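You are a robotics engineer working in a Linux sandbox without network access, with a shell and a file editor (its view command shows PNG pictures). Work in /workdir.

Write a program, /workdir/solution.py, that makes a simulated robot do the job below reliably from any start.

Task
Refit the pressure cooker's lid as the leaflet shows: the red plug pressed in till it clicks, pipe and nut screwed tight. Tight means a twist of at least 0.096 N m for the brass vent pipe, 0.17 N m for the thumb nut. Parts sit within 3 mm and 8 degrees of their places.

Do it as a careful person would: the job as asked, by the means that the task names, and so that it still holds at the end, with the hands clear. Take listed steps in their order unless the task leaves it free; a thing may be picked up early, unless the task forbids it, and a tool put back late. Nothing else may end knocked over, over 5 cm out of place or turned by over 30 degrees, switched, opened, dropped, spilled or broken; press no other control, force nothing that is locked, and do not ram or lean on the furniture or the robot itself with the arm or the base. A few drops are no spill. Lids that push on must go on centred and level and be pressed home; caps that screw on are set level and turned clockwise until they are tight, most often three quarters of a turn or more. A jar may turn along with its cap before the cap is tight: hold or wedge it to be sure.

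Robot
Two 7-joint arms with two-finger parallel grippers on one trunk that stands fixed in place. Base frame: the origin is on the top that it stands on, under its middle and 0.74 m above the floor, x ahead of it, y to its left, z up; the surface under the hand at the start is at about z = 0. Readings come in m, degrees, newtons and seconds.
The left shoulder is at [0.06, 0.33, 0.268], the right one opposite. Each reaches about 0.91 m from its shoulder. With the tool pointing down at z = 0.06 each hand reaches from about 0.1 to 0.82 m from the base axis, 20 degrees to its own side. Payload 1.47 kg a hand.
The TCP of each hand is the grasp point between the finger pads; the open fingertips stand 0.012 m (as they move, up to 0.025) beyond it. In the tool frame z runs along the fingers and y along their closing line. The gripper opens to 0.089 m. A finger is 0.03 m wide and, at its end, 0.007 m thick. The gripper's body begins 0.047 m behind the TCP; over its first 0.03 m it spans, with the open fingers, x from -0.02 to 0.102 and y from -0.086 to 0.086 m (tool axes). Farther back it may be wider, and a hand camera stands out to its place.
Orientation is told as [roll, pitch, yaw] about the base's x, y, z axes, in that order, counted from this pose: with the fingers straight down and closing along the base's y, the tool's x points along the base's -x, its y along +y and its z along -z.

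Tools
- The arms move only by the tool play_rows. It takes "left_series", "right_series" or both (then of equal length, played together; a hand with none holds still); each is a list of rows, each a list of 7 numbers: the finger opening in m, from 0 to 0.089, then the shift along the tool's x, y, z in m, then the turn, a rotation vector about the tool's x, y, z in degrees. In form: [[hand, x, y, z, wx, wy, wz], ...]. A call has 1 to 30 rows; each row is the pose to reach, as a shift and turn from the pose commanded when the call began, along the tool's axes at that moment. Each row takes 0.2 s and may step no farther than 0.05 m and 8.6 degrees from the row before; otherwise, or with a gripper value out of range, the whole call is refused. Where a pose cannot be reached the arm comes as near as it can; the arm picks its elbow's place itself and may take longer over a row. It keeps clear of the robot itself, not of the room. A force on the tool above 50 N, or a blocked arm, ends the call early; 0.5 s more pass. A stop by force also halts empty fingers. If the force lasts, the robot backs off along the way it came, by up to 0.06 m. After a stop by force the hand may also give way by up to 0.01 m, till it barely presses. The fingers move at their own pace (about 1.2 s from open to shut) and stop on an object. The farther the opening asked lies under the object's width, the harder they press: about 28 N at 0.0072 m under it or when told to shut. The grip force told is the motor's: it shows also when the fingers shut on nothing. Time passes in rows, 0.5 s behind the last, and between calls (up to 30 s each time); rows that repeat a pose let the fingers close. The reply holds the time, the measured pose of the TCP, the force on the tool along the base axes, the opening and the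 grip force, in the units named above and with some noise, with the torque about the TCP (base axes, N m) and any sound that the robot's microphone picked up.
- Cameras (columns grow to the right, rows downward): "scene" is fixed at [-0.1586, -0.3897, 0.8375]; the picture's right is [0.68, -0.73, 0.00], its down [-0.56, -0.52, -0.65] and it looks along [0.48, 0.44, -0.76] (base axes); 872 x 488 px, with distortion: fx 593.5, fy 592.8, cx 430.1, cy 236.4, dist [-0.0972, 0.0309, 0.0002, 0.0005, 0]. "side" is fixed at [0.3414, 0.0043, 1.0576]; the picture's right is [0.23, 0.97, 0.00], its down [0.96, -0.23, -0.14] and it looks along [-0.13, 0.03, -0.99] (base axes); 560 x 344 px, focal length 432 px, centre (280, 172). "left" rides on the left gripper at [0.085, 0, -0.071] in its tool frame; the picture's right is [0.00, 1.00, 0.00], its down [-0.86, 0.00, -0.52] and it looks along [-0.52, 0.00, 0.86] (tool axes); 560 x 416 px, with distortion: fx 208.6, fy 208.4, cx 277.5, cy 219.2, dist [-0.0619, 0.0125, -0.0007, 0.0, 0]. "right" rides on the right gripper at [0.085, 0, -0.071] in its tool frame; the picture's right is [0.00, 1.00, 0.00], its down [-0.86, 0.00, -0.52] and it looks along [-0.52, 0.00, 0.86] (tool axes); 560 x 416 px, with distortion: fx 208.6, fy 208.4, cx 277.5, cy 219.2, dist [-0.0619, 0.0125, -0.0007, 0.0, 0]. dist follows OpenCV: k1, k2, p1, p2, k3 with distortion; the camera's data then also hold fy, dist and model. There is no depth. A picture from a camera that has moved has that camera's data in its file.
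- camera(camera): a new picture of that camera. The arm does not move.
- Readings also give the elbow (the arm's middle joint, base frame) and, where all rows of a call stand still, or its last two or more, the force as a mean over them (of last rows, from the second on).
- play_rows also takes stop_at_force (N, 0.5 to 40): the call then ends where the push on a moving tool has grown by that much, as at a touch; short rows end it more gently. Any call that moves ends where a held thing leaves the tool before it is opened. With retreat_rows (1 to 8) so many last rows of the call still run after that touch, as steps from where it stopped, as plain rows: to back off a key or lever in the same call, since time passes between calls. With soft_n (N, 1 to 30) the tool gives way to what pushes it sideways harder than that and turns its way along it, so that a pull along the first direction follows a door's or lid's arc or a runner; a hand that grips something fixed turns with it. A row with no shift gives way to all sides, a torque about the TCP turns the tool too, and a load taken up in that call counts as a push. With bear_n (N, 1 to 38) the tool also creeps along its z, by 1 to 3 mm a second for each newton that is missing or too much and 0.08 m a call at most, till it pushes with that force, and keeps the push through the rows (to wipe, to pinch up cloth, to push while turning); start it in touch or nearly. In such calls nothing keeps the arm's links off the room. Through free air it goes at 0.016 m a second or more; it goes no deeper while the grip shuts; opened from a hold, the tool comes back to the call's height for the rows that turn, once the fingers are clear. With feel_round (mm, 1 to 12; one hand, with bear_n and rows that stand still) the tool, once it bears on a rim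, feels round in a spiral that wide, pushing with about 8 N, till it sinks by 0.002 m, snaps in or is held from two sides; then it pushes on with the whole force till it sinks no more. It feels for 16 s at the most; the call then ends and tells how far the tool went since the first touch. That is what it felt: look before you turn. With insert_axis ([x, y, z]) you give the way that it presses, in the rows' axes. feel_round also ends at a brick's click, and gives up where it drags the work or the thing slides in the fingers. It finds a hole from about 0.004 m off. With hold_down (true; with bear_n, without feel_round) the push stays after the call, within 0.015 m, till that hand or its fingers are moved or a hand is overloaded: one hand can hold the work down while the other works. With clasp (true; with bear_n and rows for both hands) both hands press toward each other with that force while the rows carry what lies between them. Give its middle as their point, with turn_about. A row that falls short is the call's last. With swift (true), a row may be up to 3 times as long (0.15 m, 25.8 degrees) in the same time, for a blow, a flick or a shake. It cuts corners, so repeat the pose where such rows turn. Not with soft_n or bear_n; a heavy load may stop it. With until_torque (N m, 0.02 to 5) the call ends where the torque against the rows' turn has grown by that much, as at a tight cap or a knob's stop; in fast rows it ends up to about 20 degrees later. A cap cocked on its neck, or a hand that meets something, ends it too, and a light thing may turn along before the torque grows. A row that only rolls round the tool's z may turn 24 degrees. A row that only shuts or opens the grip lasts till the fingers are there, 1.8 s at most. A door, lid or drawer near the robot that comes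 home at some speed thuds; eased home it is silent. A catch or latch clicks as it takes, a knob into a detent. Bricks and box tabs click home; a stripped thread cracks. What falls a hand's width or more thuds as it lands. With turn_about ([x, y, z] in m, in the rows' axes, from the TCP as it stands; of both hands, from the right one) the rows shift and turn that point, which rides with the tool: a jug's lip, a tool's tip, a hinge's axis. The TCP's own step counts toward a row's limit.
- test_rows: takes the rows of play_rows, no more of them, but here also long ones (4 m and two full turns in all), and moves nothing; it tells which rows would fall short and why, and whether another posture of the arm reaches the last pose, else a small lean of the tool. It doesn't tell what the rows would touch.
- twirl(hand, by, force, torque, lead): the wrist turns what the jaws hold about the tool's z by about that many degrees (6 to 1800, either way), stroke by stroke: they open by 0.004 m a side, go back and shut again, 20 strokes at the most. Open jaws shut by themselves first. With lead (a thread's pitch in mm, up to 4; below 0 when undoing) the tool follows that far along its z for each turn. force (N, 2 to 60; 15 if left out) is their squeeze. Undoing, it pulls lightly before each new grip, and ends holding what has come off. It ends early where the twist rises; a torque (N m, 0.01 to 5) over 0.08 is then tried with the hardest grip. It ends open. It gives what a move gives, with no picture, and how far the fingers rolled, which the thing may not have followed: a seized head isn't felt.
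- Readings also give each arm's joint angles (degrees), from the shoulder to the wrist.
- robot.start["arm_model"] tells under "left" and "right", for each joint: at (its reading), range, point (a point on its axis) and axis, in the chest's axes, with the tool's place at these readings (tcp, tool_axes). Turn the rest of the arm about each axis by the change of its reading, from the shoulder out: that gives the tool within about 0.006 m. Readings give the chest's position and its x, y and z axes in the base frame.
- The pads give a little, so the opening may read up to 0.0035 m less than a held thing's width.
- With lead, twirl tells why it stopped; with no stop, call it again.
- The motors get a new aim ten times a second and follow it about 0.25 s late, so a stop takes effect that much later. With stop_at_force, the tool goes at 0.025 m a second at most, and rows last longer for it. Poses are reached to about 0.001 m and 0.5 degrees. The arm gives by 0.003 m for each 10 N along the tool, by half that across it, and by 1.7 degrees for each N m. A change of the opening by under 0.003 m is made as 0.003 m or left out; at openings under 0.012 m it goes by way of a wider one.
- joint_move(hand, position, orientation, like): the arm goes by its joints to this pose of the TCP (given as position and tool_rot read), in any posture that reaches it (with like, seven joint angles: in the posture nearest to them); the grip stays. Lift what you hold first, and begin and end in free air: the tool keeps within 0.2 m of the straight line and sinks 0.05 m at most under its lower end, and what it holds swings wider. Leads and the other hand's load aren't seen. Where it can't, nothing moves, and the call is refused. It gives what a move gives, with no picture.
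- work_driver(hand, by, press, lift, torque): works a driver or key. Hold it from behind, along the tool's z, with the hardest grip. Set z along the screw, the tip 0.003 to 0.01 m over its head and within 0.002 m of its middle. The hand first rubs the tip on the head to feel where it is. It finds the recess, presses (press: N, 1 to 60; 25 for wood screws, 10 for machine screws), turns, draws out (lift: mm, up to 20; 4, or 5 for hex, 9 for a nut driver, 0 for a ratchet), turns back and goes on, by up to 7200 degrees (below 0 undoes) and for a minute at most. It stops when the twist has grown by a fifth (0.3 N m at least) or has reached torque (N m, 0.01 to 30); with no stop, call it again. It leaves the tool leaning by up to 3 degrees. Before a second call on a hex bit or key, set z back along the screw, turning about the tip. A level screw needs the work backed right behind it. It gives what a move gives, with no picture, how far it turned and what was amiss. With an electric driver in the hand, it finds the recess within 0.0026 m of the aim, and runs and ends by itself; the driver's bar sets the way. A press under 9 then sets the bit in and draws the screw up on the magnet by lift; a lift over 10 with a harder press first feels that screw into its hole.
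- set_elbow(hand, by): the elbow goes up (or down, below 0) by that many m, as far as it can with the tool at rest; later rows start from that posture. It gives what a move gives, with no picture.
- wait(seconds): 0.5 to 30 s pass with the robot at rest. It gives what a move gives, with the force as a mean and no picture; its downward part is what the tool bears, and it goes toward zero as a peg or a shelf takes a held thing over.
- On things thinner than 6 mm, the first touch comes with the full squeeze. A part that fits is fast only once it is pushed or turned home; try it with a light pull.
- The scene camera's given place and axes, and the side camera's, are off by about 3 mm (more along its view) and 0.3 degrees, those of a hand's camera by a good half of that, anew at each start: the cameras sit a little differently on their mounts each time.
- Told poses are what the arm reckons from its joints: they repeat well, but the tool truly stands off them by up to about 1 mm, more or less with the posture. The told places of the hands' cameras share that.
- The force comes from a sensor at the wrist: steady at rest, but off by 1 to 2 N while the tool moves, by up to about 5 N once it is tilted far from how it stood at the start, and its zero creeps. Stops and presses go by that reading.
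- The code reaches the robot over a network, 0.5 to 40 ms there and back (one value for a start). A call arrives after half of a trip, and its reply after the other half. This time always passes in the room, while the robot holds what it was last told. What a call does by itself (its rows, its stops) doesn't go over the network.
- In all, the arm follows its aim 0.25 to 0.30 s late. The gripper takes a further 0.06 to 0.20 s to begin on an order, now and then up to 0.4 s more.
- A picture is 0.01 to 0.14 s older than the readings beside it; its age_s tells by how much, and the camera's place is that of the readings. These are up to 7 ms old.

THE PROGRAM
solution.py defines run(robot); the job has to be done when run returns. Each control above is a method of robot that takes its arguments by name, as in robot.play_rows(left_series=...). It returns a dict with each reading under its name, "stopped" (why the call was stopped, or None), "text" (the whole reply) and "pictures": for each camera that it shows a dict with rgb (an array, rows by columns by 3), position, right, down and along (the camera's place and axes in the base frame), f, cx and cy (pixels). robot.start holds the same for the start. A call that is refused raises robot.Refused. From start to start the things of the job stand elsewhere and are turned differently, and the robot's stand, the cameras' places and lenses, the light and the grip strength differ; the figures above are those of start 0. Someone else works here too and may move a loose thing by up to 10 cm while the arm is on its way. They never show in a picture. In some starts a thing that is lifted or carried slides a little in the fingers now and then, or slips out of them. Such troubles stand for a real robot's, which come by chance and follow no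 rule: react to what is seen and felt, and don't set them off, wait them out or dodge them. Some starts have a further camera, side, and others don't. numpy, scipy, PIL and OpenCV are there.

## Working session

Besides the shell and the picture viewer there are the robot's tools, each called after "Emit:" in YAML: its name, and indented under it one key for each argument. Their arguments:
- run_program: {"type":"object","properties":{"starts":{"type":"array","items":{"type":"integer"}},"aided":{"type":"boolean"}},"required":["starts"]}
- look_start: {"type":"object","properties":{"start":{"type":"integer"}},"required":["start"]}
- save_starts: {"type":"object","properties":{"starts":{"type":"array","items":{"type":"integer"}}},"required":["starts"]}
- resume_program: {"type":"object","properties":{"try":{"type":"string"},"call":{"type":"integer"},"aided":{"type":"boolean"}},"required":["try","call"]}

Start 0 reads:
time: 0.0
left_position: [0.415, 0.2052, 0.3117]
left_tool_rot: [0.0, 0.0, 0.0]
left_wrist_force: [0.0, 0.0, 0.0]
left_moment: [0.0, 0.0, 0.0]
left_finger_gap: 0.0889
left_gripper_force: 0.1
left_joint angles: [68.2, -27.4, -39.2, 122.6, -17.2, 79.7, -144.6]
left_elbow: [0.054, 0.434, 0.5472]
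right_position: [0.4027, -0.2284, 0.2705]
right_tool_rot: [0.0, 0.0, -0.1]
right_wrist_force: [0.0, 0.0, 0.0]
right_moment: [0.0, 0.0, 0.0]
right_finger_gap: 0.0889
right_gripper_force: 0.1
right_joint angles: [76.7, -37.8, -47.6, 131.1, -27.6, 78.0, -137.9]
right_elbow: [0.0631, -0.487, 0.5211]
chest position: [0.0, -0.0001, 0.2679]
chest axes: [[1.0, -0.0002, 0.0], [0.0002, 1.0, 0.0], [0.0, 0.0, 1.0]]
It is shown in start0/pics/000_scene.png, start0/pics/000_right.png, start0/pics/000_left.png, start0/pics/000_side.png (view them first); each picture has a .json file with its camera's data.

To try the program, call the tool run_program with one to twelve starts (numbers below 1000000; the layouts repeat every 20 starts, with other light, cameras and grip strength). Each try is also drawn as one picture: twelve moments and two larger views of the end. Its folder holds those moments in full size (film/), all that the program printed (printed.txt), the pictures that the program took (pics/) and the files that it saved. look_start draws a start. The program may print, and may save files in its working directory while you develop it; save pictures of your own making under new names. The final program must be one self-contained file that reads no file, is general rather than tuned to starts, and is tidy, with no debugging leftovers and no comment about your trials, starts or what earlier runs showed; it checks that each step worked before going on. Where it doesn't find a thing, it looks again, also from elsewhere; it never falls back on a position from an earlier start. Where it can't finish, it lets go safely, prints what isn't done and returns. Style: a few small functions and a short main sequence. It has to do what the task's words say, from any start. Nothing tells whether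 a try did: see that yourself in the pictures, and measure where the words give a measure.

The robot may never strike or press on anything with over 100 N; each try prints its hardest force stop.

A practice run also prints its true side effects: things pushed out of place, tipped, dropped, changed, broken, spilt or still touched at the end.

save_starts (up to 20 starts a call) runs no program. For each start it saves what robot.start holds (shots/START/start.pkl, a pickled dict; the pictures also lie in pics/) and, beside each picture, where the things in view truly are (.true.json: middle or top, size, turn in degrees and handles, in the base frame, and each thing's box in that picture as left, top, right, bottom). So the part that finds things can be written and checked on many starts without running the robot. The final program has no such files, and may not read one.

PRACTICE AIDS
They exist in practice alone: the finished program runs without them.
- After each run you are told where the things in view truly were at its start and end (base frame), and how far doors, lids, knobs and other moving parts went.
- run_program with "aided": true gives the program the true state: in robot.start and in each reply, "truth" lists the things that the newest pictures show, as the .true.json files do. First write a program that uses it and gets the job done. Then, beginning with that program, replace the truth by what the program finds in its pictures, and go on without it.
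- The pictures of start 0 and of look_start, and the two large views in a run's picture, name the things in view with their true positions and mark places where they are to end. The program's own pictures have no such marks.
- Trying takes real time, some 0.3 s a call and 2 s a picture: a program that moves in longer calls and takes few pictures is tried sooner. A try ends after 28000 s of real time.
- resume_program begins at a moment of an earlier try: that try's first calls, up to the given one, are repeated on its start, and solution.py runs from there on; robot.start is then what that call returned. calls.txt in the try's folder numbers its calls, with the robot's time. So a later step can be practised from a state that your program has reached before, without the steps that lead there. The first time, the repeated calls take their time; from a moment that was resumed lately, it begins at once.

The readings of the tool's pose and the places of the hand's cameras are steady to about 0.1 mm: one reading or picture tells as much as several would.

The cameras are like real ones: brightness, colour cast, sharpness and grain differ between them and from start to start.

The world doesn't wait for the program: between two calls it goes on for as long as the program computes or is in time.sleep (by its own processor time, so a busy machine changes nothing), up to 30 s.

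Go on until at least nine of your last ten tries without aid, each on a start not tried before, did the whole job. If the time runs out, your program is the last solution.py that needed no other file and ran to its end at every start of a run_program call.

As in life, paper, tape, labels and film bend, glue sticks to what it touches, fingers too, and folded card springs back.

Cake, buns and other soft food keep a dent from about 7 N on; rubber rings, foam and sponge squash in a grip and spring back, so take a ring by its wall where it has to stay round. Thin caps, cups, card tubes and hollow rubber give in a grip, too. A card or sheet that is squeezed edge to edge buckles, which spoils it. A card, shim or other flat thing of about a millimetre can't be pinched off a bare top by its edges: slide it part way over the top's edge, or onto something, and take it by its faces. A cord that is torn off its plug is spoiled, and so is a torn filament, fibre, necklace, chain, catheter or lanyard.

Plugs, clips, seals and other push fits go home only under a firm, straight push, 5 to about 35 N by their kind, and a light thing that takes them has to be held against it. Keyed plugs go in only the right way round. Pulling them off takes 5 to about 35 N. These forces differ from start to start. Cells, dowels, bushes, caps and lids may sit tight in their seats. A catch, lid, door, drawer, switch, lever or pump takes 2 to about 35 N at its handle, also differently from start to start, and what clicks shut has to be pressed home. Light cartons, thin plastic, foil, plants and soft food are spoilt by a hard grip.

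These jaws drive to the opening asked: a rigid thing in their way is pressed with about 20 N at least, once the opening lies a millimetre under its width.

```bash
cd /workdir; ls -laR . | head -50; for f in start0/pics/*.json; do echo $f; cat $f; echo; done; nproc; free -g
```

```text
.:
total 16
drwxr-xr-x  4 agent agent 4096 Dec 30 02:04 .
drwxr-xr-x 22 root  root  4096 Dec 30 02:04 ..
drwxr-xr-x  2 agent agent 4096 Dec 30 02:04 pics
drwxr-xr-x  3 agent agent 4096 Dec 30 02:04 start0

./pics:
total 8
drwxr-xr-x 2 agent agent 4096 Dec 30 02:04 .
drwxr-xr-x 4 agent agent 4096 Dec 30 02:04 ..

./start0:
total 12
drwxr-xr-x 3 agent agent 4096 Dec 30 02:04 .
drwxr-xr-x 4 agent agent 4096 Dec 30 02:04 ..
drwxr-xr-x 2 agent agent 4096 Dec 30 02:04 pics

./start0/pics:
total 1476
drwxr-xr-x 2 agent agent   4096 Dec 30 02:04 .
drwxr-xr-x 3 agent agent   4096 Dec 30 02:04 ..
-rw-r--r-- 1 agent agent    273 Jan  1  1970 000_left.json
-rw-r--r-- 1 agent agent 275608 Jan  1  1970 000_left.png
-rw-r--r-- 1 agent agent    270 Jan  1  1970 000_right.json
-rw-r--r-- 1 agent agent 289166 Jan  1  1970 000_right.png
-rw-r--r-- 1 agent agent    278 Jan  1  1970 000_scene.json
-rw-r--r-- 1 agent agent 602127 Jan  1  1970 000_scene.png
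-rw-r--r-- 1 agent agent    195 Jan  1  1970 000_side.json
-rw-r--r-- 1 agent agent 308774 Jan  1  1970 000_side.png
start0/pics/000_left.json
{"position": [0.3288, 0.2043, 0.3819], "right": [-0.0003, 1.0, -0.0006], "down": [0.8557, 0.0005, 0.5174], "along": [0.5174, -0.0004, -0.8557], "f": 208.6, "cx": 277.5, "cy": 219.2, "fy": 208.4, "dist": [-0.0619, 0.0125, -0.0007, 0.0, 0], "model": "radial", "age_s": 0.115}
start0/pics/000_right.json
{"position": [0.3169, -0.2275, 0.3411], "right": [0.0009, 1.0, 0.0], "down": [0.8559, -0.0008, 0.5173], "along": [0.5173, -0.0004, -0.8559], "f": 208.6, "cx": 277.5, "cy": 219.2, "fy": 208.4, "dist": [-0.0619, 0.0125, -0.0007, 0.0, 0], "model": "radial", "age_s": 0.128}
start0/pics/000_scene.json
{"position": [-0.1586, -0.3897, 0.8375], "right": [0.6804, -0.7328, 0.0], "down": [-0.5561, -0.5163, -0.6513], "along": [0.4773, 0.4431, -0.7588], "f": 593.5, "cx": 430.1, "cy": 236.4, "fy": 592.8, "dist": [-0.0972, 0.0309, 0.0002, 0.0005, 0], "model": "radial", "age_s": 0.112}
start0/pics/000_side.json
{"position": [0.3414, 0.0043, 1.0576], "right": [0.2321, 0.9727, 0.0], "down": [0.9634, -0.2299, -0.138], "along": [-0.1343, 0.032, -0.9904], "f": 432.0, "cx": 280.0, "cy": 172.0, "age_s": 0.117}
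2
               total        used        free      shared  buff/cache   available
Mem:               3           0           3           0           0           3
Swap:              0           0           0
```

View /workdir/start0/pics/000_scene.png

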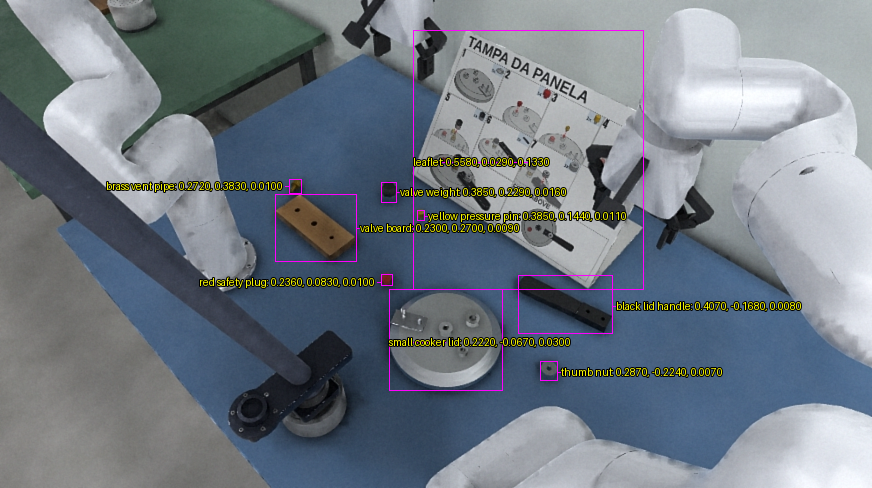

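View /workdir/start0/pics/000_right.png

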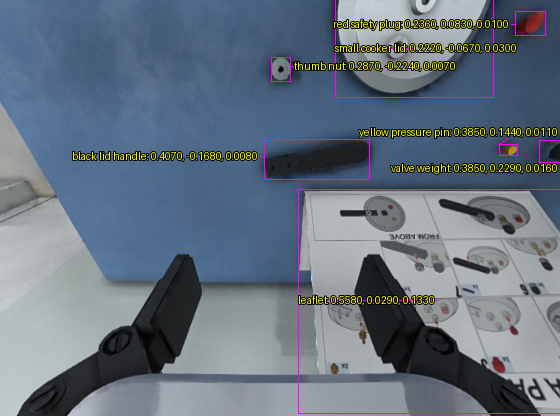

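View /workdir/start0/pics/000_left.png

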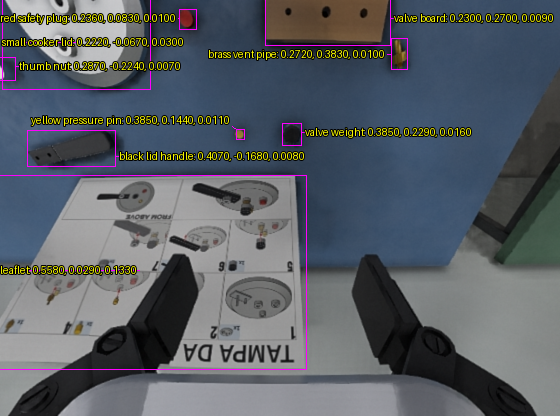

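View /workdir/start0/pics/000_side.png

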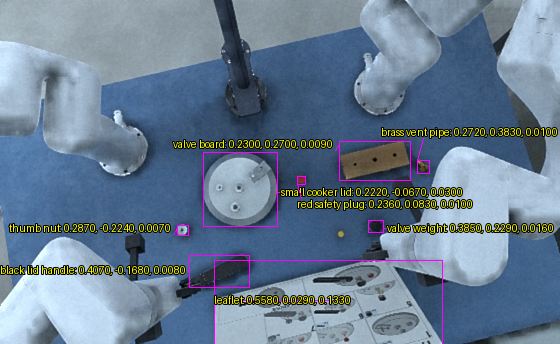

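Emit:
save_starts:
  starts: [0,1,2,3,4,5,6,7,8,9,10,11,12,13,14,15,16,17,18,19]

```text
shots/0: start.pkl, pics/000_scene.true.json, pics/000_right.true.json, pics/000_left.true.json, pics/000_side.true.json
shots/1: start.pkl, pics/000_scene.true.json, pics/000_right.true.json, pics/000_left.true.json, pics/000_side.true.json
shots/2: start.pkl, pics/000_scene.true.json, pics/000_right.true.json, pics/000_left.true.json, pics/000_side.true.json
shots/3: start.pkl, pics/000_scene.true.json, pics/000_right.true.json, pics/000_left.true.json, pics/000_side.true.json
shots/4: start.pkl, pics/000_scene.true.json, pics/000_right.true.json, pics/000_left.true.json, pics/000_side.true.json
shots/5: start.pkl, pics/000_scene.true.json, pics/000_right.true.json, pics/000_left.true.json, pics/000_side.true.json
shots/6: start.pkl, pics/000_scene.true.json, pics/000_right.true.json, pics/000_left.true.json, pics/000_side.true.json
shots/7: start.pkl, pics/000_scene.true.json, pics/000_right.true.json, pics/000_left.true.json, pics/000_side.true.json
shots/8: start.pkl, pics/000_scene.true.json, pics/000_right.true.json, pics/000_left.true.json, pics/000_side.true.json
shots/9: start.pkl, pics/000_scene.true.json, pics/000_right.true.json, pics/000_left.true.json, pics/000_side.true.json
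shots/10: start.pkl, pics/000_scene.true.json, pics/000_right.true.json, pics/000_left.true.json, pics/000_side.true.json
shots/11: start.pkl, pics/000_scene.true.json, pics/000_right.true.json, pics/000_left.true.json, pics/000_side.true.json
shots/12: start.pkl, pics/000_scene.true.json, pics/000_right.true.json, pics/000_left.true.json, pics/000_side.true.json
shots/13: start.pkl, pics/000_scene.true.json, pics/000_right.true.json, pics/000_left.true.json, pics/000_side.true.json
shots/14: start.pkl, pics/000_scene.true.json, pics/000_right.true.json, pics/000_left.true.json, pics/000_side.true.json
shots/15: start.pkl, pics/000_scene.true.json, pics/000_right.true.json, pics/000_left.true.json, pics/000_side.true.json
shots/16: start.pkl, pics/000_scene.true.json, pics/000_right.true.json, pics/000_left.true.json, pics/000_side.true.json
shots/17: start.pkl, pics/000_scene.true.json, pics/000_right.true.json, pics/000_left.true.json, pics/000_side.true.json
shots/18: start.pkl, pics/000_scene.true.json, pics/000_right.true.json, pics/000_left.true.json, pics/000_side.true.json
shots/19: start.pkl, pics/000_scene.true.json, pics/000_right.true.json, pics/000_left.true.json, pics/000_side.true.json
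```

Emit:
look_start:
  start: 1

```text
time: 0.0
left_position: [0.3224, 0.2221, 0.3608]
left_tool_rot: [0.1, 0.0, 0.0]
left_wrist_force: [0.0, 0.0, 0.0]
left_moment: [0.0, 0.0, 0.0]
left_finger_gap: 0.0887
left_gripper_force: 0.1
left_joint angles: [64.9, -43.7, -26.2, 126.8, -17.9, 93.7, -135.8]
left_elbow: [0.0098, 0.4929, 0.512]
right_position: [0.4542, -0.0912, 0.2584]
right_tool_rot: [0.0, -0.1, 0.0]
right_wrist_force: [0.0, 0.0, 0.0]
right_moment: [0.0, 0.0, 0.0]
right_finger_gap: 0.0887
right_gripper_force: 0.1
right_joint angles: [25.5, -2.8, 5.6, 115.0, 0.3, 67.7, -149.0]
right_elbow: [0.0921, -0.309, 0.5631]
chest position: [-0.0, 0.0, 0.268]
chest axes: [[1.0, -0.0002, 0.0], [0.0002, 1.0, 0.0], [0.0, 0.0, 1.0]]
pictures: runs/002_start1/pics/000_scene.png, runs/002_start1/pics/000_right.png, runs/002_start1/pics/000_left.png, runs/002_start1/pics/000_side.png
```

```bash
cd /workdir; ls shots/0/pics; cat shots/0/pics/000_scene.true.json; echo; python3 -c "
import pickle
s=pickle.load(open('shots/0/start.pkl','rb'))
for k,v in s.items():
    if k=='pictures':
        for c,p in v.items(): print(c,{a:(b if a!='rgb' else b.shape) for a,b in p.items()})
    else: print(k,v)
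"; python3 -V; python3 -c "import cv2,scipy,numpy;print(cv2.__version__,scipy.__version__,numpy.__version__)"; pip list 2>/dev/null; which gcc g++ cc
```

```text
000_left.json
000_left.png
000_left.true.json
000_right.json
000_right.png
000_right.true.json
000_scene.json
000_scene.png
000_scene.true.json
000_side.json
000_side.png
000_side.true.json
{"time_s": 0.0, "things": [{"name": "small cooker lid", "centre": [0.222, -0.067, 0.03], "size": [0.183, 0.18, 0.06], "yaw": 116.0, "tilt": 0, "foot_top_z": [0.0, 0.06], "box": [389, 289, 502, 390]}, {"name": "yellow pressure pin", "centre": [0.385, 0.144, 0.011], "size": [0.013, 0.013, 0.021], "yaw": 44.0, "tilt": 0, "foot_top_z": [0.0, 0.021], "box": [417, 210, 424, 220]}, {"name": "valve weight", "centre": [0.385, 0.229, 0.016], "size": [0.03, 0.03, 0.032], "yaw": -109.0, "tilt": 0, "foot_top_z": [0.0, 0.032], "box": [381, 182, 396, 202]}, {"name": "black lid handle", "centre": [0.407, -0.168, 0.008], "size": [0.163, 0.034, 0.016], "yaw": 101.0, "tilt": 0, "foot_top_z": [0.0, 0.016], "box": [518, 275, 612, 333]}, {"name": "red safety plug", "centre": [0.236, 0.083, 0.01], "size": [0.018, 0.018, 0.019], "yaw": 117.0, "tilt": 0, "foot_top_z": [0.0, 0.019], "box": [381, 274, 392, 285]}, {"name": "brass vent pipe", "centre": [0.272, 0.383, 0.01], "size": [0.019, 0.019, 0.037], "yaw": -157.0, "tilt": 90, "foot_top_z": [0.0, 0.019], "box": [289, 179, 301, 193]}, {"name": "thumb nut", "centre": [0.287, -0.224, 0.007], "size": [0.025, 0.025, 0.014], "yaw": 157.0, "tilt": 0, "foot_top_z": [0.0, 0.014], "box": [540, 361, 557, 380]}, {"name": "leaflet", "centre": [0.558, 0.029, 0.133], "size": [0.42, 0.193, 0.265], "yaw": -90.0, "tilt": 0, "foot_top_z": [0.0, 0.265], "box": [413, 30, 643, 289]}, {"name": "valve board", "centre": [0.23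, 0.27, 0.009], "size": [0.16, 0.06, 0.018], "yaw": -90.0, "tilt": 0, "foot_top_z": [0.0, 0.018], "box": [275, 194, 356, 261]}]}
stopped None
text time: 0.0
left_position: [0.415, 0.2052, 0.3117]
left_tool_rot: [0.0, 0.0, 0.0]
left_wrist_force: [0.0, 0.0, 0.0]
left_moment: [0.0, 0.0, 0.0]
left_finger_gap: 0.0889
left_gripper_force: 0.1
left_joint angles: [68.2, -27.4, -39.2, 122.6, -17.2, 79.7, -144.6]
left_elbow: [0.054, 0.434, 0.5472]
right_position: [0.4027, -0.2284, 0.2705]
right_tool_rot: [0.0, 0.0, -0.1]
right_wrist_force: [0.0, 0.0, 0.0]
right_moment: [0.0, 0.0, 0.0]
right_finger_gap: 0.0889
right_gripper_force: 0.1
right_joint angles: [76.7, -37.8, -47.6, 131.1, -27.6, 78.0, -137.9]
right_elbow: [0.0631, -0.487, 0.5211]
chest position: [0.0, -0.0001, 0.2679]
chest axes: [[1.0, -0.0002, 0.0], [0.0002, 1.0, 0.0], [0.0, 0.0, 1.0]]
time 0.0
left_position [0.415, 0.2052, 0.3117]
left_tool_rot [0.0, 0.0, 0.0]
left_wrist_force [0.0, 0.0, 0.0]
left_moment [0.0, 0.0, 0.0]
left_finger_gap 0.0889
left_gripper_force 0.1
left_joint angles [68.2, -27.4, -39.2, 122.6, -17.2, 79.7, -144.6]
left_elbow [0.054, 0.434, 0.5472]
right_position [0.4027, -0.2284, 0.2705]
right_tool_rot [0.0, 0.0, -0.1]
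right_wrist_force [0.0, 0.0, 0.0]
right_moment [0.0, 0.0, 0.0]
right_finger_gap 0.0889
right_gripper_force 0.1
right_joint angles [76.7, -37.8, -47.6, 131.1, -27.6, 78.0, -137.9]
right_elbow [0.0631, -0.487, 0.5211]
chest position [0.0, -0.0001, 0.2679]
chest axes [[1.0, -0.0002, 0.0], [0.0002, 1.0, 0.0], [0.0, 0.0, 1.0]]
scene {'position': array([-0.1586, -0.3897,  0.8375]), 'right': array([ 0.6804, -0.7328,  0.    ]), 'down': array([-0.5561, -0.5163, -0.6513]), 'along': array([ 0.4773,  0.4431, -0.7588]), 'f': 593.5, 'cx': 430.1, 'cy': 236.4, 'fy': 592.8, 'dist': array([-0.0972,  0.0309,  0.0002,  0.0005,  0.    ]), 'model': 'radial', 'age_s': 0.112, 'rgb': (488, 872, 3)}
right {'position': array([ 0.3169, -0.2275,  0.3411]), 'right': array([9.e-04, 1.e+00, 0.e+00]), 'down': array([ 8.559e-01, -8.000e-04,  5.173e-01]), 'along': array([ 5.173e-01, -4.000e-04, -8.559e-01]), 'f': 208.6, 'cx': 277.5, 'cy': 219.2, 'fy': 208.4, 'dist': array([-0.0619,  0.0125, -0.0007,  0.    ,  0.    ]), 'model': 'radial', 'age_s': 0.128, 'rgb': (416, 560, 3)}
left {'position': array([0.3288, 0.2043, 0.3819]), 'right': array([-3.e-04,  1.e+00, -6.e-04]), 'down': array([8.557e-01, 5.000e-04, 5.174e-01]), 'along': array([ 5.174e-01, -4.000e-04, -8.557e-01]), 'f': 208.6, 'cx': 277.5, 'cy': 219.2, 'fy': 208.4, 'dist': array([-0.0619,  0.0125, -0.0007,  0.    ,  0.    ]), 'model': 'radial', 'age_s': 0.115, 'rgb': (416, 560, 3)}
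side {'position': array([0.3414, 0.0043, 1.0576]), 'right': array([0.2321, 0.9727, 0.    ]), 'down': array([ 0.9634, -0.2299, -0.138 ]), 'along': array([-0.1343,  0.032 , -0.9904]), 'f': 432.0, 'cx': 280.0, 'cy': 172.0, 'age_s': 0.117, 'rgb': (344, 560, 3)}
arm_model {'left': {'at': [68.22, -27.36, -39.23, 122.63, -17.19, 79.66, -144.57], 'range': [[-175.0, 175.0], [-116.0, 118.0], [-175.0, 175.0], [-3.0, 181.0], [-175.0, 175.0], [-95.0, 178.0], [-175.0, 175.0]], 'point': [[0.06, 0.33, 0.0], [0.06, 0.33, 0.0], [0.01, 0.4551, 0.2603], [0.0543, 0.4338, 0.2789], [0.3529, 0.2494, 0.2905], [0.3529, 0.2494, 0.2905], [0.4148, 0.2053, 0.1935]], 'axis': [[0.0, 0.0, -1.0], [0.9286, 0.371, 0.0], [0.1705, -0.4268, -0.8881], [0.5109, 0.809, -0.2907], [-0.8015, 0.5705, 0.179], [0.5799, 0.8147, 0.0], [-0.0004, 0.0003, 1.0]], 'slides': [False, False, False, False, False, False, False], 'tcp': [0.4149, 0.2053, 0.0437], 'tool_axes': [[-1.0, 0.0002, -0.0004], [0.0002, 1.0, -0.0003], [0.0004, -0.0003, -1.0]]}, 'right': {'at': [76.71, -37.85, -47.57, 131.09, -27.58, 78.03, -137.88], 'range': [[-175.0, 175.0], [-116.0, 118.0], [-175.0, 175.0], [-3.0, 181.0], [-175.0, 175.0], [-95.0, 178.0], [-175.0, 175.0]], 'point': [[0.06, -0.33, 0.0], [0.06, -0.33, 0.0], [0.0187, -0.505, 0.2314], [0.0628, -0.4866, 0.2531], [0.3462, -0.2793, 0.2494], [0.3462, -0.2793, 0.2494], [0.4027, -0.2284, 0.1525]], 'axis': [[0.0, 0.0, 1.0], [-0.9732, 0.2298, 0.0], [-0.141, -0.5971, 0.7897], [-0.5226, 0.7223, 0.4529], [0.7264, 0.6554, -0.207], [-0.6699, 0.7424, 0.0], [0.0003, 0.0002, -1.0]], 'slides': [False, False, False, False, False, False, False], 'tcp': [0.4027, -0.2283, 0.0027], 'tool_axes': [[-1.0, 0.0011, -0.0003], [0.0011, 1.0, 0.0002], [0.0003, 0.0002, -1.0]]}}
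Python 3.13.15
4.12.0 1.16.1 2.3.5which: no gcc in (/usr/local/sbin:/usr/local/bin:/usr/sbin:/usr/bin:/sbin:/bin)
which: no g++ in (/usr/local/sbin:/usr/local/bin:/usr/sbin:/usr/bin:/sbin:/bin)
which: no cc in (/usr/local/sbin:/usr/local/bin:/usr/sbin:/usr/bin:/sbin:/bin)
```

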